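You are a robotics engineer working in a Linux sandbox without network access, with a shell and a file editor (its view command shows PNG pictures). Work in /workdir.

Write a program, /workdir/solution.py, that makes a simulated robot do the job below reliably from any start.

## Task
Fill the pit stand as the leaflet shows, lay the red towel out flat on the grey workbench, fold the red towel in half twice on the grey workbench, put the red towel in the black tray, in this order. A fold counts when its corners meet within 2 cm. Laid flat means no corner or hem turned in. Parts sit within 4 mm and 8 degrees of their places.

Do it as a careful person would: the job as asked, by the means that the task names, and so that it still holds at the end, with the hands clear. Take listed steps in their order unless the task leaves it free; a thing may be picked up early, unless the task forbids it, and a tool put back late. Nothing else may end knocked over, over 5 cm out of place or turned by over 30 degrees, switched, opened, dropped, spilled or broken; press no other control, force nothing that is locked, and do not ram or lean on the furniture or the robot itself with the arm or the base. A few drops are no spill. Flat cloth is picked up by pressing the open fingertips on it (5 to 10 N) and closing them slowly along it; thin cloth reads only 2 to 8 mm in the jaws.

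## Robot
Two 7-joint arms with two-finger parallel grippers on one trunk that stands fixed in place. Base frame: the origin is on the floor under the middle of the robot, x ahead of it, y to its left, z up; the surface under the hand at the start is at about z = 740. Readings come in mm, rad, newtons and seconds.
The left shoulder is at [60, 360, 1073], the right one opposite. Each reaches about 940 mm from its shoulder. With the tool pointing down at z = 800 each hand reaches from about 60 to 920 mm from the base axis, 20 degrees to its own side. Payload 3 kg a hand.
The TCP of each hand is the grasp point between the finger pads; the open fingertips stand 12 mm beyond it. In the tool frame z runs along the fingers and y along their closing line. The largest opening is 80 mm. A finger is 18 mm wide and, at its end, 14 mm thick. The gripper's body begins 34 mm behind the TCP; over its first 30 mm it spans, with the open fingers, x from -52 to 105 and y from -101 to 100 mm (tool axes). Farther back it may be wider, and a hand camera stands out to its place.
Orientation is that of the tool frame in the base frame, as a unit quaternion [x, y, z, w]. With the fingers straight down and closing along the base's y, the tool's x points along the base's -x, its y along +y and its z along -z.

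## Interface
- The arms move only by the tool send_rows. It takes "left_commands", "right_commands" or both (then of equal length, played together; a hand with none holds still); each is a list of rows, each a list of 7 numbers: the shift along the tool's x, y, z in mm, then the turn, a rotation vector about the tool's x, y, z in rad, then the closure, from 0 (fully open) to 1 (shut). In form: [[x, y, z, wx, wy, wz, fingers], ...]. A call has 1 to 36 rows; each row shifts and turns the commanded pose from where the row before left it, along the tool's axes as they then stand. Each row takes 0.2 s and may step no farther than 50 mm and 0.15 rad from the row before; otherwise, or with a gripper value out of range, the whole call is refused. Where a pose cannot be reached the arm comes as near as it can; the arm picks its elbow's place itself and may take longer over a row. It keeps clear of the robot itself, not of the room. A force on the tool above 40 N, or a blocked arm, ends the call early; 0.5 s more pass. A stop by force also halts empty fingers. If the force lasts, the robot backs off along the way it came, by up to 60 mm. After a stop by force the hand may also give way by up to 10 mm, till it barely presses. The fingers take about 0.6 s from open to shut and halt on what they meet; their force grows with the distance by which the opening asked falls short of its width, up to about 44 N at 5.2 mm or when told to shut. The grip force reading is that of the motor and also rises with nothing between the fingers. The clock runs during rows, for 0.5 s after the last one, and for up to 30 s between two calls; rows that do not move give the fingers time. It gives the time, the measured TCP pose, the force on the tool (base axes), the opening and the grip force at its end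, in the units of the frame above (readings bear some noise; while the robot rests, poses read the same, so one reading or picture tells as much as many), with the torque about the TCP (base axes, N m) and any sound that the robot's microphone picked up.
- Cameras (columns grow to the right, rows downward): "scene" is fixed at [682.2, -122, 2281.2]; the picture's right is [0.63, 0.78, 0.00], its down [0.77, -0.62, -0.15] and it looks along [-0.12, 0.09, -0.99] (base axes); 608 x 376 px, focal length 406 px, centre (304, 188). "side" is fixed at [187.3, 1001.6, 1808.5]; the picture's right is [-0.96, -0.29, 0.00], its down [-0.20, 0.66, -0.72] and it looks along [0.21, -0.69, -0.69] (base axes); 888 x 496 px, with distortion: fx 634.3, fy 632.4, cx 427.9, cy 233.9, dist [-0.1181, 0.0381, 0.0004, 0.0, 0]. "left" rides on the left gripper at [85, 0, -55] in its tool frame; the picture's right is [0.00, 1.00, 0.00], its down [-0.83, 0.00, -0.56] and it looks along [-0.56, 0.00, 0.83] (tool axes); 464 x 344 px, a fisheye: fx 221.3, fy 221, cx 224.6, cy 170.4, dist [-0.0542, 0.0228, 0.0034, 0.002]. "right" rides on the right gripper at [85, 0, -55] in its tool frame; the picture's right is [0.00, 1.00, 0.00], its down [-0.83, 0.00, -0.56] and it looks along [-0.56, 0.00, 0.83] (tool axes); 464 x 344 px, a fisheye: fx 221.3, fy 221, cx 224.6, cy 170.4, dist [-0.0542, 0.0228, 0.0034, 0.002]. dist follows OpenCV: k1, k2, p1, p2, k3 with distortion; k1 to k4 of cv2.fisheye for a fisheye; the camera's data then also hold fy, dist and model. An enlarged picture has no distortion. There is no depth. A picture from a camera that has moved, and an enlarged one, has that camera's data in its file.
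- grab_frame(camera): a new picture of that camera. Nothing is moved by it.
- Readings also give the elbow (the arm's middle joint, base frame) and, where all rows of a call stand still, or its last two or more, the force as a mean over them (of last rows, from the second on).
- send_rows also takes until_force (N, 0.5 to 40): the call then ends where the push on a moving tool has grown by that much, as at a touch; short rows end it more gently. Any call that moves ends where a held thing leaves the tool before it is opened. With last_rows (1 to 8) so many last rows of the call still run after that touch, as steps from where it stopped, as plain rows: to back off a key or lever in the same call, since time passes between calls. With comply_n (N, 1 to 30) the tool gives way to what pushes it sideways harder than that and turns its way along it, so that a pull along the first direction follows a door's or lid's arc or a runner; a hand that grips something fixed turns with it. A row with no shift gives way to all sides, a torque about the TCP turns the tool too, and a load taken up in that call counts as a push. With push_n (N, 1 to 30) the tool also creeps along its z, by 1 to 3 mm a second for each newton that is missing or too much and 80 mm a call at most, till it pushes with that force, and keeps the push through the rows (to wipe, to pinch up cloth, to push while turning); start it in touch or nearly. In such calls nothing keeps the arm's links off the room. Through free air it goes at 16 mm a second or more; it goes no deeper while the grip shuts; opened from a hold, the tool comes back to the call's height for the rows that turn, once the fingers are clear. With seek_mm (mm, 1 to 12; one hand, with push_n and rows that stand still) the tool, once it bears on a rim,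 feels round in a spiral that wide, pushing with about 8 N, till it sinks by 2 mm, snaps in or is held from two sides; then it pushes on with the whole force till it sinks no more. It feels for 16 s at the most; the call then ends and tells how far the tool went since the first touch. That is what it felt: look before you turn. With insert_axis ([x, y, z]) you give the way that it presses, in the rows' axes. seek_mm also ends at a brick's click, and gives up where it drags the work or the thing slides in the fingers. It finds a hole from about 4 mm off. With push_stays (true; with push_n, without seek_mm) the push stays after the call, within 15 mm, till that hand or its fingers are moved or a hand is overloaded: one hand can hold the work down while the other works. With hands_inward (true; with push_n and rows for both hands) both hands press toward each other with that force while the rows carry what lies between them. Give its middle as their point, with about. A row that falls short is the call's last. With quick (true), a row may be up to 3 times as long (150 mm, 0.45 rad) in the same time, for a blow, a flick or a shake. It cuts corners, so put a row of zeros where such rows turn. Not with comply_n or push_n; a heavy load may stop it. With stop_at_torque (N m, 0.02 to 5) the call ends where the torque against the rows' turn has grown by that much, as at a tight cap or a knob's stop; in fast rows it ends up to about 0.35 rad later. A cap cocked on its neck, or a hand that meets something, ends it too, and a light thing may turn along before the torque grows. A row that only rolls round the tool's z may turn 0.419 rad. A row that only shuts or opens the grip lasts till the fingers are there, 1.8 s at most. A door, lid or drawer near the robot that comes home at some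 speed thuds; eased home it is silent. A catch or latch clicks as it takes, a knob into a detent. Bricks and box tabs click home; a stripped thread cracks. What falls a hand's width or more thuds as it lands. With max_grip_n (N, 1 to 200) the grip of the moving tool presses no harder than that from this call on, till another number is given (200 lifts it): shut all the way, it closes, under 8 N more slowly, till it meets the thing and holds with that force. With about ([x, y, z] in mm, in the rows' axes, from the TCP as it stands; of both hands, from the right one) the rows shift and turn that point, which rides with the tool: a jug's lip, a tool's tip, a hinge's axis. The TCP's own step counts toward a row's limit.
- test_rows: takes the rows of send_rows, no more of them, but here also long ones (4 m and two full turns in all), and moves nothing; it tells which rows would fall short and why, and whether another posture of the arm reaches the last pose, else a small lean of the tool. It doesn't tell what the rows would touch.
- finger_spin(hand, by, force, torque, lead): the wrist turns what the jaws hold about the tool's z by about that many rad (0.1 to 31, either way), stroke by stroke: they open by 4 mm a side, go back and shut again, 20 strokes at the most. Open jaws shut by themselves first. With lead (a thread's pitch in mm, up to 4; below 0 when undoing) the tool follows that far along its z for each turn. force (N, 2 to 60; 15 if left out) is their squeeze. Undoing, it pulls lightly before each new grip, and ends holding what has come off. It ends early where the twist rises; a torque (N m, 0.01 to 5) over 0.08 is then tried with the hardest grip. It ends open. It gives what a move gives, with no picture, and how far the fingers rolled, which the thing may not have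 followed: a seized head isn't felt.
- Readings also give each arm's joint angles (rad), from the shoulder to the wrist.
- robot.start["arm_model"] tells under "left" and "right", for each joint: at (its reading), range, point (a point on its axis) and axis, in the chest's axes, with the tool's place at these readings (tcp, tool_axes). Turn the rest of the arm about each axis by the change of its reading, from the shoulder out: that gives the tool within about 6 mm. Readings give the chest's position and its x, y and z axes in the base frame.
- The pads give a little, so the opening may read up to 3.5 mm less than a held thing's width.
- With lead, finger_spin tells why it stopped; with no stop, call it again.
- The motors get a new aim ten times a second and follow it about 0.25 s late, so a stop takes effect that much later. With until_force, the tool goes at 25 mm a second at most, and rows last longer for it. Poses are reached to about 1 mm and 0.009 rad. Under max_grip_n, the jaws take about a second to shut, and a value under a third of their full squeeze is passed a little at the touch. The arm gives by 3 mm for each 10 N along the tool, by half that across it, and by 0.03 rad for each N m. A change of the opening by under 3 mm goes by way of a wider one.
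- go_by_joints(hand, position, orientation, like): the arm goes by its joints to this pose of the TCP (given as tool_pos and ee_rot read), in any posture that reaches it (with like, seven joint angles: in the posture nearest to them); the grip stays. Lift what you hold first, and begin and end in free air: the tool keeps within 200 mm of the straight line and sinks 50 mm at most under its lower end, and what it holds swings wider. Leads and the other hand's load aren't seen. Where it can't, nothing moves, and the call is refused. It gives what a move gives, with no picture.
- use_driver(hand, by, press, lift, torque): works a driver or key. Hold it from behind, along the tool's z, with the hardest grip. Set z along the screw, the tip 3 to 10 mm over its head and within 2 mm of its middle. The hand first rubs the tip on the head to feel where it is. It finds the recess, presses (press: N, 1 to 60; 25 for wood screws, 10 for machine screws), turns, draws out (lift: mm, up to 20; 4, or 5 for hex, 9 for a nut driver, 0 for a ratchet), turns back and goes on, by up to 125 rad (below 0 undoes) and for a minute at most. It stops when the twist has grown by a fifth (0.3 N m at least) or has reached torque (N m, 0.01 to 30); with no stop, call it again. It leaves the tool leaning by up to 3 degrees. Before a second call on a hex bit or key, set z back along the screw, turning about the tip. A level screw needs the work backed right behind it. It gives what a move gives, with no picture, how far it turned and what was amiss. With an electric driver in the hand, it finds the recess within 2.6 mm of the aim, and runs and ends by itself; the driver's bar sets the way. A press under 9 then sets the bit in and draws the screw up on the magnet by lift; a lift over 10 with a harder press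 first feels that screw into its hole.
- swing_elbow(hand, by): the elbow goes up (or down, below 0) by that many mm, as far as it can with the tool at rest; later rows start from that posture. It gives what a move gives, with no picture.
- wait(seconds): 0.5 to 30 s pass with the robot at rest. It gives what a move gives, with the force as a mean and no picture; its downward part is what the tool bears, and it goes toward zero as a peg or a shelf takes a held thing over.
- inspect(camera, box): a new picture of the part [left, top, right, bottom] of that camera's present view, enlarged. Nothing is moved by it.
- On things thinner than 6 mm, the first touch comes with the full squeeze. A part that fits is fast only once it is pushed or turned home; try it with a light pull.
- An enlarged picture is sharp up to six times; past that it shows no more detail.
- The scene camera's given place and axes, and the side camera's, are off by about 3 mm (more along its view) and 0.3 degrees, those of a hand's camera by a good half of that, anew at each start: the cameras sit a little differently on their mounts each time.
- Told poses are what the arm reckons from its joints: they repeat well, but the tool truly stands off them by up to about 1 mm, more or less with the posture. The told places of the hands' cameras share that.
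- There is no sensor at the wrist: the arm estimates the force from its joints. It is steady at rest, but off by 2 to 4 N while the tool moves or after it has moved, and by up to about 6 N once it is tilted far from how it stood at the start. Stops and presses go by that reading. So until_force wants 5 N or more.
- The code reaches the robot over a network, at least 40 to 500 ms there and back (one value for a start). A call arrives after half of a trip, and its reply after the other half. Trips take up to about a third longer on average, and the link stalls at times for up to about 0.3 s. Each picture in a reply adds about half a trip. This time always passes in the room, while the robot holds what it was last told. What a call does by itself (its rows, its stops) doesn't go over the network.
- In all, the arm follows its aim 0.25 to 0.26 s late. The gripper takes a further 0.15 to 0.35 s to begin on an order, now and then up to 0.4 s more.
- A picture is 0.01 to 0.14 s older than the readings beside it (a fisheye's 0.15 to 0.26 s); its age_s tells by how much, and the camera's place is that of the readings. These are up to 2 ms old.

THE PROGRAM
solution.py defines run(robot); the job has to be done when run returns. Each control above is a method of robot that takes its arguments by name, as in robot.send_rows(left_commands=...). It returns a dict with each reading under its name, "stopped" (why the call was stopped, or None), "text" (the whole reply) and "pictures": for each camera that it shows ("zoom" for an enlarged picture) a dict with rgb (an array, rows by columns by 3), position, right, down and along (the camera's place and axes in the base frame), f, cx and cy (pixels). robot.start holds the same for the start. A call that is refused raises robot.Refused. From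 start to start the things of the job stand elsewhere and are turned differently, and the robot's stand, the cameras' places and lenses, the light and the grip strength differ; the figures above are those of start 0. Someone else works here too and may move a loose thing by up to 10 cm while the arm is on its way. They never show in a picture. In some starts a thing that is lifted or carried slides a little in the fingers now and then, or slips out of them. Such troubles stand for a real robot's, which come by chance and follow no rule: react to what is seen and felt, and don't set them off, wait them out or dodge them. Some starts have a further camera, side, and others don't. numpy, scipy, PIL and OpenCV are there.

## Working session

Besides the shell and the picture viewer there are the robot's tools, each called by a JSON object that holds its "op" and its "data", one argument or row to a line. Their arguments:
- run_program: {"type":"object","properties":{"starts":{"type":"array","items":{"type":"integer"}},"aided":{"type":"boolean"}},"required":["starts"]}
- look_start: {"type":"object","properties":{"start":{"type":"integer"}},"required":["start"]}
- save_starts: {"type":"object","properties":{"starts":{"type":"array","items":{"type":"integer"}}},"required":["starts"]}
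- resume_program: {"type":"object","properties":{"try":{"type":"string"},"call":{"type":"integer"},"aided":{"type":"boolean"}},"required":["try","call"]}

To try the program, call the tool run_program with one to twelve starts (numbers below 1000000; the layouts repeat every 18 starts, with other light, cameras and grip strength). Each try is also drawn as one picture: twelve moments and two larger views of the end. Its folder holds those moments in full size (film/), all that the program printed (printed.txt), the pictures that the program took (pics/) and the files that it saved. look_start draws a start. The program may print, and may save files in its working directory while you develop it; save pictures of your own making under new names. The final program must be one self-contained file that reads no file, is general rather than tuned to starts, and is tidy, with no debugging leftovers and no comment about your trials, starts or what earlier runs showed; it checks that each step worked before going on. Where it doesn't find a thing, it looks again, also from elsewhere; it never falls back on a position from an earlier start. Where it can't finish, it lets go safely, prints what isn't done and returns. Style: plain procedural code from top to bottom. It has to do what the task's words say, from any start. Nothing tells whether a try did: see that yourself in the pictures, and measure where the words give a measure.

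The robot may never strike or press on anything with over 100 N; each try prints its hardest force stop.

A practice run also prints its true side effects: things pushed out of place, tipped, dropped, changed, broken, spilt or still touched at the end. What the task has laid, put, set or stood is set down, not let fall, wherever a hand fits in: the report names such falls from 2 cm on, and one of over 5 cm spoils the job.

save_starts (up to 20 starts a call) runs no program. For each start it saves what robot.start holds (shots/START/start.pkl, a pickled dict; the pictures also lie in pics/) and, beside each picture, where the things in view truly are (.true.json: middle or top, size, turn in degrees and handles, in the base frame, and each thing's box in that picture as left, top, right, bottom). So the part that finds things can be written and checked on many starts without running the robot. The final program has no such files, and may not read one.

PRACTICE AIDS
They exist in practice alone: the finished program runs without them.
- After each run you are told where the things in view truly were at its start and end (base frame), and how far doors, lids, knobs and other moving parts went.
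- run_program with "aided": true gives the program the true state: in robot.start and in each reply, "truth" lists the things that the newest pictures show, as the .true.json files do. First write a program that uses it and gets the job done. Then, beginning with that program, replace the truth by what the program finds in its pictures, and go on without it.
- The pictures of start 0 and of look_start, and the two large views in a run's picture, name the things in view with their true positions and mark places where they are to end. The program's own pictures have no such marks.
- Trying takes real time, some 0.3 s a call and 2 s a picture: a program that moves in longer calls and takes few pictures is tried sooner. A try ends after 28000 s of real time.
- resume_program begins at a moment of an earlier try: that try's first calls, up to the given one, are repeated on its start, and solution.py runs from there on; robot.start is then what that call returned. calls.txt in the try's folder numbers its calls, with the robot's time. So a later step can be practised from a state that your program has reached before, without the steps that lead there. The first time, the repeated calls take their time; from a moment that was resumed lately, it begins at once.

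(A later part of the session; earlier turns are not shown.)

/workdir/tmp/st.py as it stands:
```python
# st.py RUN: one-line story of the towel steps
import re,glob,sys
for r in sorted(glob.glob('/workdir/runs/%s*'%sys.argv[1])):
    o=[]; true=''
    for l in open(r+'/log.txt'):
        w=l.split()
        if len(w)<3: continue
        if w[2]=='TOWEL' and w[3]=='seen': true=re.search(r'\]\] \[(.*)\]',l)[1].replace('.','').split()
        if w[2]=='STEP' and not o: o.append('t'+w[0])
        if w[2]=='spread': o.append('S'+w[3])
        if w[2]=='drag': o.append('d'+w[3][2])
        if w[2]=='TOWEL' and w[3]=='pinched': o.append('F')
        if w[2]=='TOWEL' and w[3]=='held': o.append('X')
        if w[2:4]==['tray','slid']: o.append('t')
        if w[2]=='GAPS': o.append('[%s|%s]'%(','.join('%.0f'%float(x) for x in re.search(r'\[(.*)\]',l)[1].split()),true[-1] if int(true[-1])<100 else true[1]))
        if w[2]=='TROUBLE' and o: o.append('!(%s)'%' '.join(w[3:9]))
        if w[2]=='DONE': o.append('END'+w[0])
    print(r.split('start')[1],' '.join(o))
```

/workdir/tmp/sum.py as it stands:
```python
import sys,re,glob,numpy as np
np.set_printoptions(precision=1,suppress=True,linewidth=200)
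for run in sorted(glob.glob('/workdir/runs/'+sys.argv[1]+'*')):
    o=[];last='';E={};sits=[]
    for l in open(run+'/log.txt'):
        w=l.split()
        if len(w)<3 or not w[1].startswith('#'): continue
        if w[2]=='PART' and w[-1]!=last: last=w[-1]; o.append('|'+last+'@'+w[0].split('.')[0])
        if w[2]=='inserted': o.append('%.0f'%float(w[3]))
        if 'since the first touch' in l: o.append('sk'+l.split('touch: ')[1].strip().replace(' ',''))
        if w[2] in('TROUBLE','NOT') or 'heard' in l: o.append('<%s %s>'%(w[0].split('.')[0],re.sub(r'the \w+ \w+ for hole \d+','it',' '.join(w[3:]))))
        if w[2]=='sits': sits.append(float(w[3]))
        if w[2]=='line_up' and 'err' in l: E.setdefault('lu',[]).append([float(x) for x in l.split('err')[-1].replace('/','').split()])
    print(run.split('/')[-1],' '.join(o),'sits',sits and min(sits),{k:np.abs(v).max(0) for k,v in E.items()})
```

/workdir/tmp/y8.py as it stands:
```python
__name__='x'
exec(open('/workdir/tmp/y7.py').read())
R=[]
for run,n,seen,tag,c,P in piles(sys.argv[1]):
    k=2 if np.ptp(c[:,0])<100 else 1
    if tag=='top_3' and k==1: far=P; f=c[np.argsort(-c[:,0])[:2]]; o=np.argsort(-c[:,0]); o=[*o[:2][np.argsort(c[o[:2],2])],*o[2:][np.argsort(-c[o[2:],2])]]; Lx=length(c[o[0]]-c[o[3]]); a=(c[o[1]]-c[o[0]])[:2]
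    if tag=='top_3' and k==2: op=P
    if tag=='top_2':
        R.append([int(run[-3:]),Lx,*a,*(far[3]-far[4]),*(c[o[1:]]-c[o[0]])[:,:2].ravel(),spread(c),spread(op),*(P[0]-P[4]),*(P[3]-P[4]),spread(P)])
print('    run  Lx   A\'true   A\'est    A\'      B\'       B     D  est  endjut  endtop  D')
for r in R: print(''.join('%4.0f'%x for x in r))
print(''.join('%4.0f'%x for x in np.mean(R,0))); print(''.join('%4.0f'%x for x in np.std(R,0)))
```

{"op": "run_program", "data": {
  "starts": [138,139,140,141,142,143,144,145,146,147,148,149],
  "aided": true
}}

```text
start 138: the program ran to its end; ended at 1124 s after 633 calls; force stops 0; side effects: none; picture: runs/039_start138/film.png
truly, at the start (base frame, mm): pit stand middle [458.0, 304.0, 751.0], turned 82.0 degrees; red oil tube middle [488.0, 3.0, 779.0], turned 92.0 degrees; yellow oil tube middle [756.0, 224.0, 779.0], turned 127.0 degrees; green oil tube middle [678.0, 88.0, 779.0], turned -8.0 degrees; hard case battery middle [777.0, 344.0, 769.0], turned 23.0 degrees; hard case battery middle [702.0, 137.0, 756.0], turned 154.0 degrees; purple nut driver middle [596.0, 290.0, 754.0], turned -90.0 degrees; orange nut driver middle [596.0, 386.0, 754.0], turned -90.0 degrees; teal nut driver middle [596.0, 194.0, 754.0], turned -90.0 degrees; pink nut driver middle [596.0, 338.0, 754.0], turned -90.0 degrees; silver nut driver middle [596.0, 242.0, 754.0], turned -90.0 degrees; red towel middle [786.0, -248.0, 758.0], its own corners [[753.0, -239.0, 743.0], [704.0, -335.0, 743.0], [933.0, -281.0, 744.0], [779.0, -100.0, 744.0]], 37% lying open; grey workbench top [770.0, 40.0, 740.0], turned 90.0 degrees; towel tray top [500.0, -246.0, 744.0], turned -84.0 degrees; pit kit board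 middle [630.0, 290.0, 743.0], turned -90.0 degrees; black tray middle [500.0, -246.0, 755.0], turned -84.0 degrees
truly, at the end (base frame, mm): pit stand middle [458.0, 304.0, 751.0], turned 82.0 degrees; red oil tube middle [421.0, 231.0, 784.0], turned 114.0 degrees; yellow oil tube middle [428.0, 272.0, 784.0], turned 46.0 degrees; green oil tube middle [434.0, 314.0, 784.0], turned -19.0 degrees; hard case battery middle [438.0, 354.0, 774.0], turned -98.0 degrees; hard case battery middle [444.0, 391.0, 774.0], turned 82.0 degrees; purple nut driver middle [474.0, 215.0, 791.0], turned 82.0 degrees; orange nut driver middle [480.0, 258.0, 791.0], turned -158.0 degrees; teal nut driver middle [486.0, 300.0, 791.0], turned 142.0 degrees; pink nut driver middle [491.0, 343.0, 791.0], turned -38.0 degrees; silver nut driver middle [498.0, 386.0, 791.0], turned 141.0 degrees; red towel middle [494.0, -258.0, 756.0], its own corners [[566.0, -181.0, 747.0], [566.0, -182.0, 753.0], [564.0, -188.0, 759.0], [558.0, -177.0, 767.0]], 26% lying open; grey workbench top [770.0, 40.0, 740.0], turned 90.0 degrees; towel tray top [496.0, -248.0, 744.0], turned -84.0 degrees; black tray middle [496.0, -248.0, 755.0], turned -84.0 degrees
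The stand is filled, and the towel lies folded in the tray, its corners about 10 mm apart.

start 139: the program ran to its end; ended at 1646 s after 936 calls; force stops 0; side effects: none; picture: runs/039_start139/film.png
truly, at the start (base frame, mm): pit stand middle [368.0, 272.0, 751.0], turned -88.0 degrees; red oil tube middle [518.0, 3.0, 779.0], turned -6.0 degrees; yellow oil tube middle [515.0, 455.0, 779.0], turned -14.0 degrees; green oil tube middle [648.0, 81.0, 779.0], turned 54.0 degrees; hard case battery middle [409.0, 6.0, 769.0], turned -154.0 degrees; hard case battery middle [575.0, 189.0, 775.0], turned 45.0 degrees; purple nut driver middle [496.0, 240.0, 754.0], turned -90.0 degrees; orange nut driver middle [496.0, 336.0, 754.0], turned -90.0 degrees; teal nut driver middle [496.0, 144.0, 754.0], turned -90.0 degrees; pink nut driver middle [496.0, 288.0, 754.0], turned -90.0 degrees; silver nut driver middle [496.0, 192.0, 754.0], turned -90.0 degrees; red towel middle [695.0, -327.0, 760.0], its own corners [[680.0, -295.0, 743.0], [589.0, -366.0, 743.0], [797.0, -429.0, 743.0], [760.0, -203.0, 744.0]], 33% lying open; grey workbench top [670.0, -10.0, 740.0], turned 90.0 degrees; towel tray top [389.0, -389.0, 744.0], turned -90.0 degrees; pit kit board middle [530.0, 240.0, 743.0], turned -90.0 degrees; pit stand leaflet middle [815.0, 144.0, 873.0], turned -87.0 degrees
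truly, at the end (base frame, mm): pit stand middle [367.0, 271.0, 751.0], turned -89.0 degrees; red oil tube middle [392.0, 350.0, 784.0], turned 176.0 degrees; yellow oil tube middle [392.0, 308.0, 784.0], turned 85.0 degrees; green oil tube middle [393.0, 265.0, 784.0], turned 109.0 degrees; hard case battery middle [395.0, 226.0, 774.0], turned -88.0 degrees; hard case battery middle [396.0, 188.0, 774.0], turned 91.0 degrees; purple nut driver middle [337.0, 357.0, 791.0], turned 91.0 degrees; orange nut driver middle [338.0, 314.0, 791.0], turned 31.0 degrees; teal nut driver middle [340.0, 271.0, 791.0], turned 30.0 degrees; pink nut driver middle [341.0, 228.0, 791.0], turned -28.0 degrees; silver nut driver middle [342.0, 185.0, 791.0], turned 32.0 degrees; red towel middle [393.0, -394.0, 756.0], its own corners [[472.0, -324.0, 748.0], [460.0, -325.0, 771.0], [475.0, -334.0, 762.0], [471.0, -324.0, 756.0]], 26% lying open; grey workbench top [670.0, -10.0, 740.0], turned 90.0 degrees; towel tray top [390.0, -389.0, 744.0], turned -90.0 degrees; black tray middle [390.0, -389.0, 755.0], turned -90.0 degrees
The stand is filled, and the towel lies folded in the tray, its corners about 14 mm apart.

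start 140: the program ran to its end; ended at 1446 s after 805 calls; force stops 0; side effects: none; picture: runs/039_start140/film.png
truly, at the start (base frame, mm): pit stand middle [364.0, 344.0, 751.0], turned -94.0 degrees; red oil tube middle [275.0, 341.0, 779.0], turned 6.0 degrees; yellow oil tube middle [518.0, 110.0, 779.0], turned -44.0 degrees; green oil tube middle [676.0, 372.0, 779.0], turned -170.0 degrees; hard case battery middle [615.0, 252.0, 775.0], turned -147.0 degrees; hard case battery middle [646.0, 452.0, 769.0], turned 162.0 degrees; purple nut driver middle [496.0, 340.0, 754.0], turned -90.0 degrees; orange nut driver middle [496.0, 436.0, 754.0], turned -90.0 degrees; teal nut driver middle [496.0, 244.0, 754.0], turned -90.0 degrees; pink nut driver middle [496.0, 388.0, 754.0], turned -90.0 degrees; silver nut driver middle [496.0, 292.0, 754.0], turned -90.0 degrees; red towel middle [682.0, -316.0, 759.0], its own corners [[670.0, -287.0, 743.0], [573.0, -338.0, 743.0], [789.0, -419.0, 743.0], [758.0, -196.0, 745.0]], 34% lying open; grey workbench top [670.0, 90.0, 740.0], turned 90.0 degrees; towel tray top [397.0, -284.0, 744.0], turned -87.0 degrees; pit kit board middle [530.0, 340.0, 743.0], turned -90.0 degrees; black tray middle [397.0, -284.0, 755.0], turned -87.0 degrees
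truly, at the end (base frame, mm): pit stand middle [364.0, 344.0, 751.0], turned -94.0 degrees; red oil tube middle [394.0, 420.0, 784.0], turned 21.0 degrees; yellow oil tube middle [392.0, 378.0, 784.0], turned 102.0 degrees; green oil tube middle [389.0, 336.0, 784.0], turned -19.0 degrees; hard case battery middle [386.0, 296.0, 774.0], turned -93.0 degrees; hard case battery middle [385.0, 258.0, 774.0], turned -93.0 degrees; purple nut driver middle [342.0, 431.0, 791.0], turned 146.0 degrees; orange nut driver middle [339.0, 389.0, 791.0], turned 26.0 degrees; teal nut driver middle [336.0, 346.0, 791.0], turned 26.0 degrees; pink nut driver middle [333.0, 302.0, 791.0], turned 26.0 degrees; silver nut driver middle [331.0, 260.0, 791.0], turned -34.0 degrees; red towel middle [402.0, -286.0, 756.0], its own corners [[470.0, -208.0, 747.0], [475.0, -210.0, 753.0], [481.0, -216.0, 758.0], [464.0, -213.0, 770.0]], 26% lying open; grey workbench top [670.0, 90.0, 740.0], turned 90.0 degrees; towel tray top [397.0, -282.0, 744.0], turned -87.0 degrees; black tray middle [397.0, -282.0, 755.0], turned -87.0 degrees
The stand is filled, and the towel lies folded in the tray, its corners about 15 mm apart.

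start 141: the program ran to its end; ended at 1132 s after 634 calls; force stops 0; side effects: none; picture: runs/039_start141/film.png
truly, at the start (base frame, mm): pit stand middle [351.0, 114.0, 751.0], turned -102.0 degrees; red oil tube middle [364.0, 268.0, 779.0], turned 78.0 degrees; yellow oil tube middle [423.0, 361.0, 779.0], turned -43.0 degrees; green oil tube middle [671.0, 334.0, 753.0], turned -80.0 degrees; hard case battery middle [649.0, 236.0, 769.0], turned -18.0 degrees; hard case battery middle [614.0, 44.0, 769.0], turned 69.0 degrees; purple nut driver middle [496.0, 190.0, 754.0], turned -90.0 degrees; orange nut driver middle [496.0, 286.0, 754.0], turned -90.0 degrees; teal nut driver middle [496.0, 94.0, 754.0], turned -90.0 degrees; pink nut driver middle [496.0, 238.0, 754.0], turned -90.0 degrees; silver nut driver middle [496.0, 142.0, 754.0], turned -90.0 degrees; red towel middle [691.0, -433.0, 758.0], its own corners [[673.0, -415.0, 743.0], [582.0, -474.0, 743.0], [805.0, -529.0, 744.0], [739.0, -288.0, 744.0]], 37% lying open; grey workbench top [670.0, -60.0, 740.0], turned 90.0 degrees; towel tray top [412.0, -332.0, 744.0], turned -93.0 degrees; black tray middle [412.0, -332.0, 755.0], turned -93.0 degrees; pit kit board middle [530.0, 190.0, 743.0], turned -90.0 degrees
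truly, at the end (base frame, mm): pit stand middle [351.0, 114.0, 751.0], turned -102.0 degrees; red oil tube middle [393.0, 184.0, 784.0], turned 55.0 degrees; yellow oil tube middle [384.0, 143.0, 784.0], turned -101.0 degrees; green oil tube middle [375.0, 102.0, 784.0], turned -169.0 degrees; hard case battery middle [367.0, 63.0, 774.0], turned 78.0 degrees; hard case battery middle [359.0, 26.0, 774.0], turned -102.0 degrees; purple nut driver middle [342.0, 204.0, 791.0], turned -162.0 degrees; orange nut driver middle [333.0, 162.0, 791.0], turned -42.0 degrees; teal nut driver middle [324.0, 120.0, 791.0], turned -42.0 degrees; pink nut driver middle [315.0, 78.0, 791.0], turned -42.0 degrees; silver nut driver middle [306.0, 36.0, 791.0], turned -42.0 degrees; red towel middle [407.0, -336.0, 756.0], its own corners [[329.0, -262.0, 747.0], [332.0, -257.0, 752.0], [348.0, -253.0, 759.0], [342.0, -265.0, 768.0]], 28% lying open; grey workbench top [670.0, -60.0, 740.0], turned 90.0 degrees; towel tray top [409.0, -332.0, 744.0], turned -94.0 degrees; black tray middle [409.0, -332.0, 755.0], turned -94.0 degrees
The stand is filled, and the towel lies folded in the tray, its corners about 13 mm apart.

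start 142: the program ran to its end; ended at 1104 s after 570 calls; force stops 0; side effects: none; picture: runs/039_start142/film.png
truly, at the start (base frame, mm): pit stand middle [383.0, 282.0, 751.0], turned -92.0 degrees; red oil tube middle [545.0, 433.0, 779.0], turned 161.0 degrees; yellow oil tube middle [561.0, 5.0, 779.0], turned 46.0 degrees; green oil tube middle [719.0, 119.0, 779.0], turned 142.0 degrees; hard case battery middle [703.0, 366.0, 749.0], turned 130.0 degrees; hard case battery middle [724.0, 290.0, 769.0], turned 86.0 degrees; purple nut driver middle [546.0, 240.0, 754.0], turned -90.0 degrees; orange nut driver middle [546.0, 336.0, 754.0], turned -90.0 degrees; teal nut driver middle [546.0, 144.0, 754.0], turned -90.0 degrees; pink nut driver middle [546.0, 288.0, 754.0], turned -90.0 degrees; silver nut driver middle [546.0, 192.0, 754.0], turned -90.0 degrees; red towel middle [731.0, -392.0, 758.0], its own corners [[708.0, -377.0, 743.0], [632.0, -460.0, 743.0], [840.0, -467.0, 743.0], [747.0, -238.0, 744.0]], 38% lying open; grey workbench top [720.0, -10.0, 740.0], turned 90.0 degrees; towel tray top [436.0, -356.0, 744.0], turned -90.0 degrees; black tray middle [436.0, -356.0, 755.0], turned -90.0 degrees; pit kit board middle [580.0, 240.0, 743.0], turned -90.0 degrees
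truly, at the end (base frame, mm): pit stand middle [382.0, 282.0, 751.0], turned -92.0 degrees; red oil tube middle [410.0, 360.0, 784.0], turned 114.0 degrees; yellow oil tube middle [408.0, 318.0, 784.0], turned -136.0 degrees; green oil tube middle [408.0, 276.0, 784.0], turned -135.0 degrees; hard case battery middle [405.0, 197.0, 774.0], turned -92.0 degrees; hard case battery middle [406.0, 235.0, 774.0], turned 88.0 degrees; purple nut driver middle [356.0, 369.0, 791.0], turned 148.0 degrees; orange nut driver middle [355.0, 327.0, 791.0], turned 28.0 degrees; teal nut driver middle [354.0, 283.0, 791.0], turned 28.0 degrees; pink nut driver middle [353.0, 240.0, 791.0], turned 28.0 degrees; silver nut driver middle [352.0, 197.0, 791.0], turned -31.0 degrees; red towel middle [434.0, -366.0, 756.0], its own corners [[515.0, -308.0, 747.0], [517.0, -308.0, 753.0], [526.0, -309.0, 757.0], [511.0, -301.0, 767.0]], 27% lying open; grey workbench top [720.0, -10.0, 740.0], turned 90.0 degrees; towel tray top [432.0, -357.0, 744.0], turned -91.0 degrees; black tray middle [432.0, -357.0, 755.0], turned -91.0 degrees
The stand is filled, and the towel lies folded in the tray, its corners about 16 mm apart.

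start 143: the program ran to its end; ended at 3503 s after 2075 calls; force stops 0; side effects: towel tray was pushed out of place; pit towel is still touched; picture: runs/039_start143/film.png
truly, at the start (base frame, mm): pit stand middle [342.0, 185.0, 751.0], turned 82.0 degrees; red oil tube middle [655.0, 54.0, 779.0], turned -23.0 degrees; yellow oil tube middle [660.0, 168.0, 779.0], turned 30.0 degrees; green oil tube middle [602.0, 191.0, 785.0], turned -96.0 degrees; hard case battery middle [383.0, 349.0, 769.0], turned 97.0 degrees; hard case battery middle [556.0, -6.0, 769.0], turned 130.0 degrees; purple nut driver middle [496.0, 190.0, 754.0], turned -90.0 degrees; orange nut driver middle [496.0, 286.0, 754.0], turned -90.0 degrees; teal nut driver middle [496.0, 94.0, 754.0], turned -90.0 degrees; pink nut driver middle [496.0, 238.0, 754.0], turned -90.0 degrees; silver nut driver middle [496.0, 142.0, 754.0], turned -90.0 degrees; red towel middle [671.0, -391.0, 759.0], its own corners [[648.0, -380.0, 743.0], [589.0, -477.0, 743.0], [809.0, -439.0, 744.0], [651.0, -240.0, 744.0]], 38% lying open; grey workbench top [670.0, -60.0, 740.0], turned 90.0 degrees; towel tray top [386.0, -367.0, 744.0], turned -92.0 degrees; pit kit board middle [530.0, 190.0, 743.0], turned -90.0 degrees; pit stand leaflet middle [795.0, 92.0, 873.0], turned -90.0 degrees
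truly, at the end (base frame, mm): pit stand middle [342.0, 185.0, 751.0], turned 82.0 degrees; red oil tube middle [306.0, 112.0, 784.0], turned -35.0 degrees; yellow oil tube middle [312.0, 153.0, 784.0], turned -52.0 degrees; green oil tube middle [318.0, 195.0, 784.0], turned 169.0 degrees; hard case battery middle [328.0, 272.0, 774.0], turned -98.0 degrees; hard case battery middle [323.0, 235.0, 774.0], turned -98.0 degrees; purple nut driver middle [358.0, 97.0, 791.0], turned 23.0 degrees; orange nut driver middle [364.0, 139.0, 791.0], turned 143.0 degrees; teal nut driver middle [370.0, 181.0, 791.0], turned 142.0 degrees; pink nut driver middle [376.0, 224.0, 791.0], turned 142.0 degrees; silver nut driver middle [381.0, 266.0, 791.0], turned 142.0 degrees; red towel middle [491.0, -97.0, 775.0], its own corners [[561.0, -175.0, 755.0], [612.0, -170.0, 748.0], [562.0, -93.0, 742.0], [465.0, -41.0, 792.0]], 31% lying open; grey workbench top [670.0, -60.0, 740.0], turned 90.0 degrees; towel tray top [504.0, -395.0, 744.0], turned -49.0 degrees; pit kit board middle [530.0, 190.0, 743.0], turned -90.0 degrees; black tray middle [504.0, -395.0, 755.0], turned -49.0 degrees
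TimeoutError()

start 144: the program ran to its end; ended at 897 s after 555 calls; force stops 0; side effects: none; picture: runs/039_start144/film.png
truly, at the start (base frame, mm): pit stand middle [379.0, 261.0, 751.0], turned -93.0 degrees; red oil tube middle [669.0, 347.0, 785.0], turned -147.0 degrees; yellow oil tube middle [491.0, 424.0, 779.0], turned -97.0 degrees; green oil tube middle [648.0, 20.0, 779.0], turned -144.0 degrees; hard case battery middle [595.0, -4.0, 769.0], turned 101.0 degrees; hard case battery middle [709.0, 110.0, 769.0], turned 22.0 degrees; purple nut driver middle [546.0, 240.0, 754.0], turned -90.0 degrees; orange nut driver middle [546.0, 336.0, 754.0], turned -90.0 degrees; teal nut driver middle [546.0, 144.0, 754.0], turned -90.0 degrees; pink nut driver middle [546.0, 288.0, 754.0], turned -90.0 degrees; silver nut driver middle [546.0, 192.0, 754.0], turned -90.0 degrees; red towel middle [719.0, -340.0, 758.0], its own corners [[694.0, -332.0, 743.0], [641.0, -430.0, 743.0], [859.0, -381.0, 744.0], [698.0, -188.0, 744.0]], 38% lying open; grey workbench top [720.0, -10.0, 740.0], turned 90.0 degrees; towel tray top [438.0, -352.0, 744.0], turned -89.0 degrees; pit kit board middle [580.0, 240.0, 743.0], turned -90.0 degrees; black tray middle [438.0, -352.0, 755.0], turned -89.0 degrees
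truly, at the end (base frame, mm): pit stand middle [378.0, 261.0, 751.0], turned -92.0 degrees; red oil tube middle [407.0, 338.0, 784.0], turned 75.0 degrees; yellow oil tube middle [405.0, 296.0, 784.0], turned 49.0 degrees; green oil tube middle [403.0, 253.0, 784.0], turned -130.0 degrees; hard case battery middle [401.0, 176.0, 774.0], turned -92.0 degrees; hard case battery middle [402.0, 213.0, 774.0], turned 88.0 degrees; purple nut driver middle [353.0, 348.0, 791.0], turned 146.0 degrees; orange nut driver middle [351.0, 305.0, 791.0], turned 27.0 degrees; teal nut driver middle [350.0, 262.0, 791.0], turned -32.0 degrees; pink nut driver middle [348.0, 219.0, 791.0], turned 28.0 degrees; silver nut driver middle [347.0, 176.0, 791.0], turned -32.0 degrees; red towel middle [444.0, -357.0, 756.0], its own corners [[529.0, -282.0, 748.0], [527.0, -294.0, 754.0], [524.0, -305.0, 759.0], [522.0, -295.0, 766.0]], 27% lying open; grey workbench top [720.0, -10.0, 740.0], turned 90.0 degrees; towel tray top [434.0, -351.0, 744.0], turned -90.0 degrees; black tray middle [434.0, -351.0, 755.0], turned -90.0 degrees
The stand is filled, and the towel lies folded in the tray, its corners about 12 mm apart.

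start 145: the program ran to its end; ended at 893 s after 534 calls; force stops 0; side effects: none; picture: runs/039_start145/film.png
truly, at the start (base frame, mm): pit stand middle [455.0, 257.0, 751.0], turned -100.0 degrees; red oil tube middle [576.0, -14.0, 779.0], turned -140.0 degrees; yellow oil tube middle [736.0, 9.0, 779.0], turned 77.0 degrees; green oil tube middle [426.0, 83.0, 779.0], turned 127.0 degrees; hard case battery middle [610.0, -66.0, 769.0], turned 3.0 degrees; hard case battery middle [776.0, 153.0, 769.0], turned -141.0 degrees; purple nut driver middle [596.0, 190.0, 754.0], turned -90.0 degrees; orange nut driver middle [596.0, 286.0, 754.0], turned -90.0 degrees; teal nut driver middle [596.0, 94.0, 754.0], turned -90.0 degrees; pink nut driver middle [596.0, 238.0, 754.0], turned -90.0 degrees; silver nut driver middle [596.0, 142.0, 754.0], turned -90.0 degrees; red towel middle [773.0, -359.0, 759.0], its own corners [[750.0, -349.0, 743.0], [692.0, -447.0, 743.0], [911.0, -406.0, 744.0], [758.0, -210.0, 744.0]], 39% lying open; grey workbench top [770.0, -60.0, 740.0], turned 90.0 degrees; towel tray top [493.0, -435.0, 744.0], turned -85.0 degrees; pit kit board middle [630.0, 190.0, 743.0], turned -90.0 degrees; pit stand leaflet middle [916.0, 111.0, 873.0], turned -88.0 degrees
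truly, at the end (base frame, mm): pit stand middle [454.0, 257.0, 751.0], turned -100.0 degrees; red oil tube middle [493.0, 329.0, 784.0], turned -78.0 degrees; yellow oil tube middle [485.0, 287.0, 784.0], turned 142.0 degrees; green oil tube middle [478.0, 246.0, 784.0], turned 134.0 degrees; hard case battery middle [464.0, 169.0, 774.0], turned 80.0 degrees; hard case battery middle [471.0, 207.0, 774.0], turned -102.0 degrees; purple nut driver middle [441.0, 347.0, 791.0], turned -160.0 degrees; orange nut driver middle [434.0, 304.0, 791.0], turned 20.0 degrees; teal nut driver middle [426.0, 262.0, 791.0], turned -41.0 degrees; pink nut driver middle [419.0, 219.0, 791.0], turned 20.0 degrees; silver nut driver middle [411.0, 177.0, 791.0], turned -40.0 degrees; red towel middle [495.0, -445.0, 757.0], its own corners [[569.0, -362.0, 748.0], [569.0, -371.0, 753.0], [561.0, -374.0, 759.0], [558.0, -372.0, 767.0]], 27% lying open; grey workbench top [770.0, -60.0, 740.0], turned 90.0 degrees; towel tray top [492.0, -437.0, 744.0], turned -85.0 degrees; black tray middle [492.0, -437.0, 755.0], turned -85.0 degrees
The stand is filled, and the towel lies folded in the tray, its corners about 15 mm apart.

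start 146: the program ran to its end; ended at 1091 s after 603 calls; force stops 0; side effects: none; picture: runs/039_start146/film.png
truly, at the start (base frame, mm): pit stand middle [446.0, 336.0, 751.0], turned -101.0 degrees; red oil tube middle [754.0, 160.0, 779.0], turned -25.0 degrees; yellow oil tube middle [591.0, 508.0, 779.0], turned -92.0 degrees; green oil tube middle [744.0, 327.0, 779.0], turned 42.0 degrees; hard case battery middle [530.0, 484.0, 769.0], turned -163.0 degrees; hard case battery middle [687.0, 141.0, 769.0], turned -6.0 degrees; purple nut driver middle [596.0, 290.0, 754.0], turned -90.0 degrees; orange nut driver middle [596.0, 386.0, 754.0], turned -90.0 degrees; teal nut driver middle [596.0, 194.0, 754.0], turned -90.0 degrees; pink nut driver middle [596.0, 338.0, 754.0], turned -90.0 degrees; silver nut driver middle [596.0, 242.0, 754.0], turned -90.0 degrees; red towel middle [778.0, -360.0, 759.0], its own corners [[755.0, -336.0, 743.0], [670.0, -404.0, 743.0], [888.0, -458.0, 744.0], [825.0, -216.0, 744.0]], 38% lying open; grey workbench top [770.0, 40.0, 740.0], turned 90.0 degrees; towel tray top [489.0, -333.0, 744.0], turned -89.0 degrees; pit kit board middle [630.0, 290.0, 743.0], turned -90.0 degrees; black tray middle [489.0, -333.0, 755.0], turned -89.0 degrees
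truly, at the end (base frame, mm): pit stand middle [446.0, 336.0, 751.0], turned -101.0 degrees; red oil tube middle [486.0, 407.0, 784.0], turned 53.0 degrees; yellow oil tube middle [479.0, 366.0, 784.0], turned -87.0 degrees; green oil tube middle [470.0, 325.0, 784.0], turned 65.0 degrees; hard case battery middle [463.0, 285.0, 774.0], turned -100.0 degrees; hard case battery middle [456.0, 248.0, 774.0], turned 79.0 degrees; purple nut driver middle [435.0, 425.0, 791.0], turned -100.0 degrees; orange nut driver middle [427.0, 383.0, 791.0], turned 19.0 degrees; teal nut driver middle [419.0, 341.0, 791.0], turned -41.0 degrees; pink nut driver middle [411.0, 299.0, 791.0], turned 18.0 degrees; silver nut driver middle [403.0, 256.0, 791.0], turned 19.0 degrees; red towel middle [477.0, -336.0, 757.0], its own corners [[549.0, -252.0, 747.0], [550.0, -261.0, 753.0], [541.0, -266.0, 760.0], [546.0, -262.0, 767.0]], 26% lying open; grey workbench top [770.0, 40.0, 740.0], turned 90.0 degrees; towel tray top [487.0, -333.0, 744.0], turned -90.0 degrees; black tray middle [487.0, -333.0, 755.0], turned -90.0 degrees
The stand is filled, and the towel lies folded in the tray, its corners about 10 mm apart.

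start 147: the program ran to its end; ended at 807 s after 413 calls; force stops 0; side effects: none; picture: runs/039_start147/film.png
truly, at the start (base frame, mm): pit stand middle [326.0, 386.0, 751.0], turned -86.0 degrees; red oil tube middle [520.0, 205.0, 779.0], turned -15.0 degrees; yellow oil tube middle [646.0, 307.0, 779.0], turned 105.0 degrees; green oil tube middle [576.0, 413.0, 785.0], turned -38.0 degrees; hard case battery middle [683.0, 374.0, 769.0], turned 145.0 degrees; hard case battery middle [410.0, 178.0, 769.0], turned -75.0 degrees; purple nut driver middle [496.0, 340.0, 754.0], turned -90.0 degrees; orange nut driver middle [496.0, 436.0, 754.0], turned -90.0 degrees; teal nut driver middle [496.0, 244.0, 754.0], turned -90.0 degrees; pink nut driver middle [496.0, 388.0, 754.0], turned -90.0 degrees; silver nut driver middle [496.0, 292.0, 754.0], turned -90.0 degrees; red towel middle [699.0, -229.0, 759.0], its own corners [[665.0, -208.0, 743.0], [618.0, -326.0, 743.0], [835.0, -288.0, 744.0], [668.0, -76.0, 744.0]], 42% lying open; grey workbench top [670.0, 90.0, 740.0], turned 90.0 degrees; towel tray top [393.0, -282.0, 744.0], turned -96.0 degrees; pit kit board middle [530.0, 340.0, 743.0], turned -90.0 degrees; black tray middle [393.0, -282.0, 755.0], turned -96.0 degrees
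truly, at the end (base frame, mm): pit stand middle [326.0, 386.0, 751.0], turned -86.0 degrees; red oil tube middle [346.0, 465.0, 784.0], turned 107.0 degrees; yellow oil tube middle [350.0, 423.0, 784.0], turned 171.0 degrees; green oil tube middle [353.0, 381.0, 784.0], turned 84.0 degrees; hard case battery middle [737.0, 428.0, 756.0], turned 158.0 degrees; hard case battery middle [356.0, 341.0, 774.0], turned -86.0 degrees; purple nut driver middle [292.0, 469.0, 791.0], turned 92.0 degrees; orange nut driver middle [296.0, 426.0, 791.0], turned 94.0 degrees; teal nut driver middle [298.0, 384.0, 791.0], turned 95.0 degrees; pink nut driver middle [302.0, 341.0, 791.0], turned 34.0 degrees; silver nut driver middle [305.0, 297.0, 791.0], turned 34.0 degrees; red towel middle [699.0, -229.0, 759.0], its own corners [[665.0, -208.0, 743.0], [618.0, -326.0, 743.0], [835.0, -288.0, 744.0], [668.0, -76.0, 744.0]], 42% lying open; grey workbench top [670.0, 90.0, 740.0], turned 90.0 degrees; towel tray top [393.0, -282.0, 744.0], turned -96.0 degrees; black tray middle [393.0, -282.0, 755.0], turned -96.0 degrees
Stopped, because no hand can get at the black battery for hole 5. Not done: seat the black battery for hole 5; lay the towel flat; fold it once; fold it again; put it in the tray, with the tray at its place.

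start 148: the program ran to its end; ended at 1249 s after 768 calls; force stops 0; side effects: none; picture: runs/039_start148/film.png
truly, at the start (base frame, mm): pit stand middle [387.0, 261.0, 751.0], turned -97.0 degrees; red oil tube middle [724.0, 90.0, 779.0], turned 100.0 degrees; yellow oil tube middle [573.0, 404.0, 779.0], turned 76.0 degrees; green oil tube middle [717.0, 183.0, 779.0], turned -37.0 degrees; hard case battery middle [543.0, 86.0, 769.0], turned -61.0 degrees; hard case battery middle [718.0, 257.0, 769.0], turned 145.0 degrees; purple nut driver middle [546.0, 240.0, 754.0], turned -90.0 degrees; orange nut driver middle [546.0, 336.0, 754.0], turned -90.0 degrees; teal nut driver middle [546.0, 144.0, 754.0], turned -90.0 degrees; pink nut driver middle [546.0, 288.0, 754.0], turned -90.0 degrees; silver nut driver middle [546.0, 192.0, 754.0], turned -90.0 degrees; red towel middle [735.0, -366.0, 758.0], its own corners [[715.0, -350.0, 743.0], [627.0, -409.0, 743.0], [859.0, -451.0, 744.0], [787.0, -225.0, 744.0]], 36% lying open; grey workbench top [720.0, -10.0, 740.0], turned 90.0 degrees; towel tray top [435.0, -377.0, 744.0], turned -92.0 degrees; black tray middle [435.0, -377.0, 755.0], turned -92.0 degrees; pit kit board middle [580.0, 240.0, 743.0], turned -90.0 degrees
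truly, at the end (base frame, mm): pit stand middle [386.0, 261.0, 751.0], turned -97.0 degrees; red oil tube middle [421.0, 336.0, 784.0], turned 48.0 degrees; yellow oil tube middle [415.0, 293.0, 784.0], turned 132.0 degrees; green oil tube middle [411.0, 251.0, 784.0], turned 39.0 degrees; hard case battery middle [401.0, 174.0, 774.0], turned 83.0 degrees; hard case battery middle [406.0, 212.0, 774.0], turned -97.0 degrees; purple nut driver middle [368.0, 350.0, 791.0], turned 83.0 degrees; orange nut driver middle [363.0, 307.0, 791.0], turned 23.0 degrees; teal nut driver middle [358.0, 264.0, 791.0], turned -37.0 degrees; pink nut driver middle [353.0, 222.0, 791.0], turned 22.0 degrees; silver nut driver middle [348.0, 178.0, 791.0], turned -38.0 degrees; red towel middle [432.0, -381.0, 756.0], its own corners [[516.0, -323.0, 759.0], [509.0, -311.0, 759.0], [507.0, -307.0, 747.0], [503.0, -320.0, 772.0]], 27% lying open; grey workbench top [720.0, -10.0, 740.0], turned 90.0 degrees; towel tray top [428.0, -379.0, 744.0], turned -92.0 degrees; black tray middle [428.0, -379.0, 755.0], turned -92.0 degrees
The stand is filled, and the towel lies folded in the tray, its corners about 20 mm apart.

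start 149: the program ran to its end; ended at 1200 s after 570 calls; force stops 0; side effects: none; picture: runs/039_start149/film.png
truly, at the start (base frame, mm): pit stand middle [332.0, 299.0, 751.0], turned -95.0 degrees; red oil tube middle [669.0, 175.0, 779.0], turned 86.0 degrees; yellow oil tube middle [480.0, 156.0, 779.0], turned 0.0 degrees; green oil tube middle [673.0, 223.0, 779.0], turned 12.0 degrees; hard case battery middle [586.0, 377.0, 775.0], turned -158.0 degrees; hard case battery middle [650.0, 355.0, 769.0], turned 6.0 degrees; purple nut driver middle [496.0, 290.0, 754.0], turned -90.0 degrees; orange nut driver middle [496.0, 386.0, 754.0], turned -90.0 degrees; teal nut driver middle [496.0, 194.0, 754.0], turned -90.0 degrees; pink nut driver middle [496.0, 338.0, 754.0], turned -90.0 degrees; silver nut driver middle [496.0, 242.0, 754.0], turned -90.0 degrees; red towel middle [686.0, -277.0, 758.0], its own corners [[669.0, -256.0, 743.0], [577.0, -318.0, 743.0], [793.0, -379.0, 743.0], [739.0, -134.0, 744.0]], 37% lying open; grey workbench top [670.0, 40.0, 740.0], turned 90.0 degrees; towel tray top [397.0, -271.0, 744.0], turned -80.0 degrees; pit kit board middle [530.0, 290.0, 743.0], turned -90.0 degrees; black tray middle [397.0, -271.0, 755.0], turned -80.0 degrees
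truly, at the end (base frame, mm): pit stand middle [332.0, 299.0, 751.0], turned -95.0 degrees; red oil tube middle [364.0, 374.0, 784.0], turned -156.0 degrees; yellow oil tube middle [361.0, 332.0, 784.0], turned -157.0 degrees; green oil tube middle [358.0, 290.0, 784.0], turned 145.0 degrees; hard case battery middle [352.0, 212.0, 774.0], turned -95.0 degrees; hard case battery middle [355.0, 250.0, 774.0], turned 86.0 degrees; purple nut driver middle [311.0, 386.0, 791.0], turned 145.0 degrees; orange nut driver middle [308.0, 344.0, 791.0], turned 86.0 degrees; teal nut driver middle [305.0, 301.0, 791.0], turned 24.0 degrees; pink nut driver middle [301.0, 258.0, 791.0], turned 26.0 degrees; silver nut driver middle [297.0, 215.0, 791.0], turned -34.0 degrees; red towel middle [394.0, -271.0, 756.0], its own corners [[438.0, -173.0, 748.0], [446.0, -183.0, 753.0], [442.0, -180.0, 757.0], [439.0, -179.0, 766.0]], 27% lying open; grey workbench top [670.0, 40.0, 740.0], turned 90.0 degrees; towel tray top [397.0, -272.0, 744.0], turned -80.0 degrees; black tray middle [397.0, -272.0, 755.0], turned -80.0 degrees
The stand is filled, and the towel lies folded in the tray, its corners about 14 mm apart.
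```

```bash
cd /workdir; export OMP_NUM_THREADS=1; python3 tmp/st.py 039; python3 tmp/y8.py 039; python3 tmp/sum.py 039
```

```text
138 t608.5 t dr dr dr S1 S1 F [14,8|14] F [14,16|10] t [14,16|10] X [10|12] t [10|13] END1123.5
139 t625.3 t dr S1 F [9,19|10] F [22,23|14] dr !(stopped in row 3 (right hand):) dr S1 F [19,5|17] F [21,6|18] dr S1 S1 S1 S1 F [8,8|10] F [16,18|16] t [16,18|16] X [14|17] t [14|17] END1646.4
140 t808.9 t dr S1 F [18,16|13] F [22,11|14] dr S1 F [10,3|8] F [12,17|14] t [12,17|14] X [15|16] t [15|17] END1446.3
141 t678.4 t dr S1 F [13,1|13] F [8,15|9] t [8,15|9] X [13|20] t [13|21] END1131.7
142 t659.4 t dr S1 F [9,5|12] F [16,24|15] t [16,24|15] X [16|16] t [16|17] END1103.7
143 t687.8 t S1 F [10,4|10] F [18,26|17] dr S1 S1 F [13,12|14] F [9,6|10] t [9,6|10] X dr t S1 F [8,3|13] F [16,10|17] t [16,10|17] X dr !(the towel is no longer where) dr !(the towel is no longer where) dr t S1 S1 F [13,5|13] F [10,12|11] t [10,12|11] X [17|21] t dr t S1 S1 S1 S1 F [9,4|13] F [20,15|22] t [20,15|22] X [22|23] t !(the towel is not seen) dr !(the towel is no longer where) !(the towel is not seen) dr t S1 F [8,2|9] F [17,22|18] t [17,22|18] X dr
144 t539.5 t S1 F [18,8|16] F [5,18|8] t [5,18|8] X [12|23] t [12|24] END896.7
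145 t513.3 dr dr dr S1 F [11,4|13] F [4,10|3] t [4,10|3] X [14|15] t [14|15] END893.3
146 t649.9 t dr dr S1 F [15,2|15] F [6,13|9] t [6,13|9] X [10|16] t [10|16] END1091.2
147 END807.2
148 t589.1 t dr S1 F [10,6|12] F [20,8|18] dr S1 S1 F [10,2|10] F [17,4|9] t [17,4|9] X [20|18] t [20|18] END1249.2
149 t770.0 t S1 F [16,8|17] F [12,18|10] t [12,18|10] X [14|13] t [14|13] END1199.7
    run  Lx   A'true   A'est    A'      B'       B     D  est  endjut  endtop  D
 138 292  -2   5   0   3  -2   5  -2  -2  -5   8  10  15   0 -13  -5  -9  16
 139 295   1   6   0  19   1   5   9   2  -3  -6  14  22   0 -11 -22  -6  23
 139 316  -1  -1   0  -5   0   3   4   4 -13  -1  18  21   0  -1  -1  -5   6
 139 317  -1   2   0  -6  -1   5  -1   4 -16   4  16  16   0 -16 -14  -5  18
 140 292   7  -9   7 -10   9 -10  -2  -1  -2 -10  14  21   0  -1 -10  -3  10
 140 295   4   1   1  -3   4   1   9  -1  -5  -3  14  12   4  -9 -10  -1  16
 141 294   3   3   0  -1   3   1   7   2   0  -3   9   8   3  -8  -5  -3  15
 142 294   4   5   0   4   2   6  12   7  -3   7  15  17   7  -7  -4   0  23
 143 296   2   3   4   0   3   3   7   3 -10   0  17  17   4 -13  -3  -5  25
 143 295   1   2   0  12   4  -3   7  -2  -2  -6  10   9   2   2  -4   1   6
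 143 295  -1   1  -2  -1   0   1   6   3 -11   1  17  16   0   6  -4  -2   9
 143 294  -1   1   0  -1   0   2   0  -3  -5  -8  11  10   0   0 -12  -2  12
 143 295   0   1   1  -4  -2   3   4   6 -18   6  22  20   0   6  -1  -7  15
 143 315  -6  -5  -2  -1  -6   2   7  -1 -11   0  18  17   0  -1 -21  -5  22
 144 291  -1  -6   1  -8  -1  -7  -3  -7  -3  -5   8   5   4 -12 -13  -7  18
 145 292  -2  -3  -4  -1  -1  -3  -1   0  -2   0   3   4   0   4  -6  -3   9
 146 290  -2  -3  -2  -2  -1  -4  -7  -5  -4  -5   9   6   5  -9  -3  -2  13
 148 294   3   7   0   5   0   7   4   3 -14   4  18  20   0   6  -2   0   8
 148 316   3   0   0  -2   3   2   7   0  -2  -2   9  17   0   1  -2  -2   4
 149 292   3  -7   0  -8   3  -7  -1   2   1  -3  10  12   4 -14 -11  -5  18
 143 298   1   0   0  -0   1   1   3   1  -6  -1  13  14   2  -4  -8  -4  14
   3   9   3   4   2   7   3   5   5   3   5   5   5   6   2   7   6   3   6
039_start138 |1@53 -1 |2@89 -1 |3@126 -1 |4@164 -1 |5@200 14 sk[-0.5,-0.3,-14.8] |6@267 -0 |7@321 -1 |8@384 -0 |9@440 -0 |10@502 0 |6@560 sits 0.21 {'lu': array([1.4, 1.3, 1.2, 1. ])}
039_start139 |1@54 -1 |2@91 -1 |3@129 -1 |4@167 13 sk[-1.1,-0.5,0.2] |5@208 -2 |6@241 -1 |7@304 -1 |8@357 -0 |9@418 -0 |10@474 <538 it does not stay over its hole> -1 <909 stopped in row 3 (right hand): the held thing left the tool; the commanded pose is now the measured one> sits 0.48 {'lu': array([2.2, 2. , 2. , 3. ])}
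039_start140 |1@56 -0 |2@88 -1 |3@130 13 sk[-0.9,-0.7,-0.2] |4@181 14 sk[-1.3,0.0,0.3] |5@226 -1 |6@261 <313 the stand is not seen> <387 go_by_joints heard: thud> <387 stopped (left hand): the held thing left the tool; the commanded pose is now the measured one> 1 |7@463 0 |8@525 -0 |9@586 -0 |10@652 <678 go_by_joints heard: thud> <678 stopped (left hand): the held thing left the tool; the commanded pose is now the measured one> <715 it is not in the left hand> -0 sits 0.51 {'lu': array([1.1, 1.4, 1.1, 1. ])}
039_start141 |1@56 -1 |2@95 -0 |3@133 <148 it is not in the left hand> -1 |4@230 -1 |5@268 14 sk[-0.7,0.5,-15.1] |6@308 -1 |7@376 -0 |8@437 15 sk[2.0,1.3,-2.1] |9@516 0 |10@580 <596 it is not in the right hand> -1 sits 0.42 {'lu': array([1.8, 1.5, 1.4, 1. ])}
039_start142 |1@56 -1 |2@95 -0 |3@136 14 sk[-0.1,1.8,-0.5] |4@195 14 sk[-0.9,0.1,-14.7] |5@260 -1 |6@321 -0 |7@384 -0 |8@452 0 |9@524 -1 |10@592 0 sits 0.45 {'lu': array([2.3, 1.5, 1.5, 2. ])}
039_start143 |1@57 -2 |2@94 -1 |3@137 -1 |4@183 15 sk[-0.6,0.0,-14.9] |5@215 14 sk[-0.5,-1.0,-14.8] |6@252 -0 |7@309 <360 go_by_joints heard: thud> <361 stopped (left hand): the held thing left the tool; the commanded pose is now the measured one> -1 |8@437 -0 |9@501 1 |10@567 0 |6@635 <1736 the towel is no longer where it was> <1765 the towel is no longer where it was> <2924 the towel is not seen> <2961 the towel is no longer where it was> <2998 the towel is not seen> sits 0.16 {'lu': array([3.5, 2.5, 1.8, 1. ])}
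039_start144 |1@51 -1 |2@85 14 sk[-2.6,0.7,0.2] |3@125 -1 |4@160 14 sk[-0.3,0.2,-14.8] |5@196 10 sk[-1.0,-0.5,0.3] |6@235 14 sk[2.6,1.4,-2.3] |7@313 -1 |8@371 0 |9@428 -0 |10@482 -0 sits 0.39 {'lu': array([3. , 2.1, 1. , 2. ])}
039_start145 |1@52 -1 |2@87 -1 |3@120 -1 |4@154 13 sk[-1.5,-0.5,0.0] |5@200 13 sk[-0.4,0.5,-14.6] |6@230 -1 |7@287 -0 |8@341 -1 |9@395 -0 |10@454 -0 sits 0.52 {'lu': array([1.1, 2.2, 1.9, 1. ])}
039_start146 |1@51 -1 |2@87 -1 |3@121 -0 |4@157 14 sk[-0.3,-0.3,0.2] |5@196 14 sk[-0.3,0.3,-14.9] |6@231 <242 it is not in the left hand> <310 the stand is not seen> -0 |7@394 1 |8@453 0 |9@514 0 |10@577 -0 sits 0.41 {'lu': array([2. , 1.5, 1.1, 1. ])}
039_start147 |1@57 -1 |2@93 -1 |3@132 -1 |4@172 -1 |5@209 <226 it is not seen in the left hand> <228 stopped in row 1 (left hand): the held thing left the tool; the commanded pose is now the measured one> <380 no hand can get at it> <384 no hand can get at it> <384 no hand can get at it> <384 no hand can get at it> <384 no hand can get at it> <384 no hand can get at it> |6@384 0 |7@460 <497 it cannot be seated as it is held> -1 |8@574 14 sk[1.5,-2.2,-2.1] |9@651 -0 |10@713 -0 |5@784 <784 no hand can get at it> <791 no hand can get at it> <791 no hand can get at it> <791 no hand can get at it> <791 no hand can get at it> <791 no hand can get at it> <791 no hand can get at it> <791 no hand can get at it> sits 0.49 {'lu': array([1.6, 1.3, 1.2, 1. ])}
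039_start148 |1@60 -1 |2@93 -0 |3@127 14 sk[-2.5,-0.1,0.1] |4@167 16 sk[-1.2,-1.1,0.2] |5@207 -1 |6@239 <255 it is not in the right hand> 1 |7@362 -1 |8@420 1 |9@474 0 |10@532 -0 sits 0.46 {'lu': array([3.4, 1.6, 0.9, 2. ])}
039_start149 |1@90 -0 |2@137 -1 |3@182 -1 |4@229 -0 |5@276 -1 |6@317 -0 |7@390 -0 |8@457 0 |9@530 -1 |10@600 <621 it is not in the left hand> <661 it is not in the left hand> -1 sits 0.43 {'lu': array([2.4, 1.4, 1.4, 2. ])}
```

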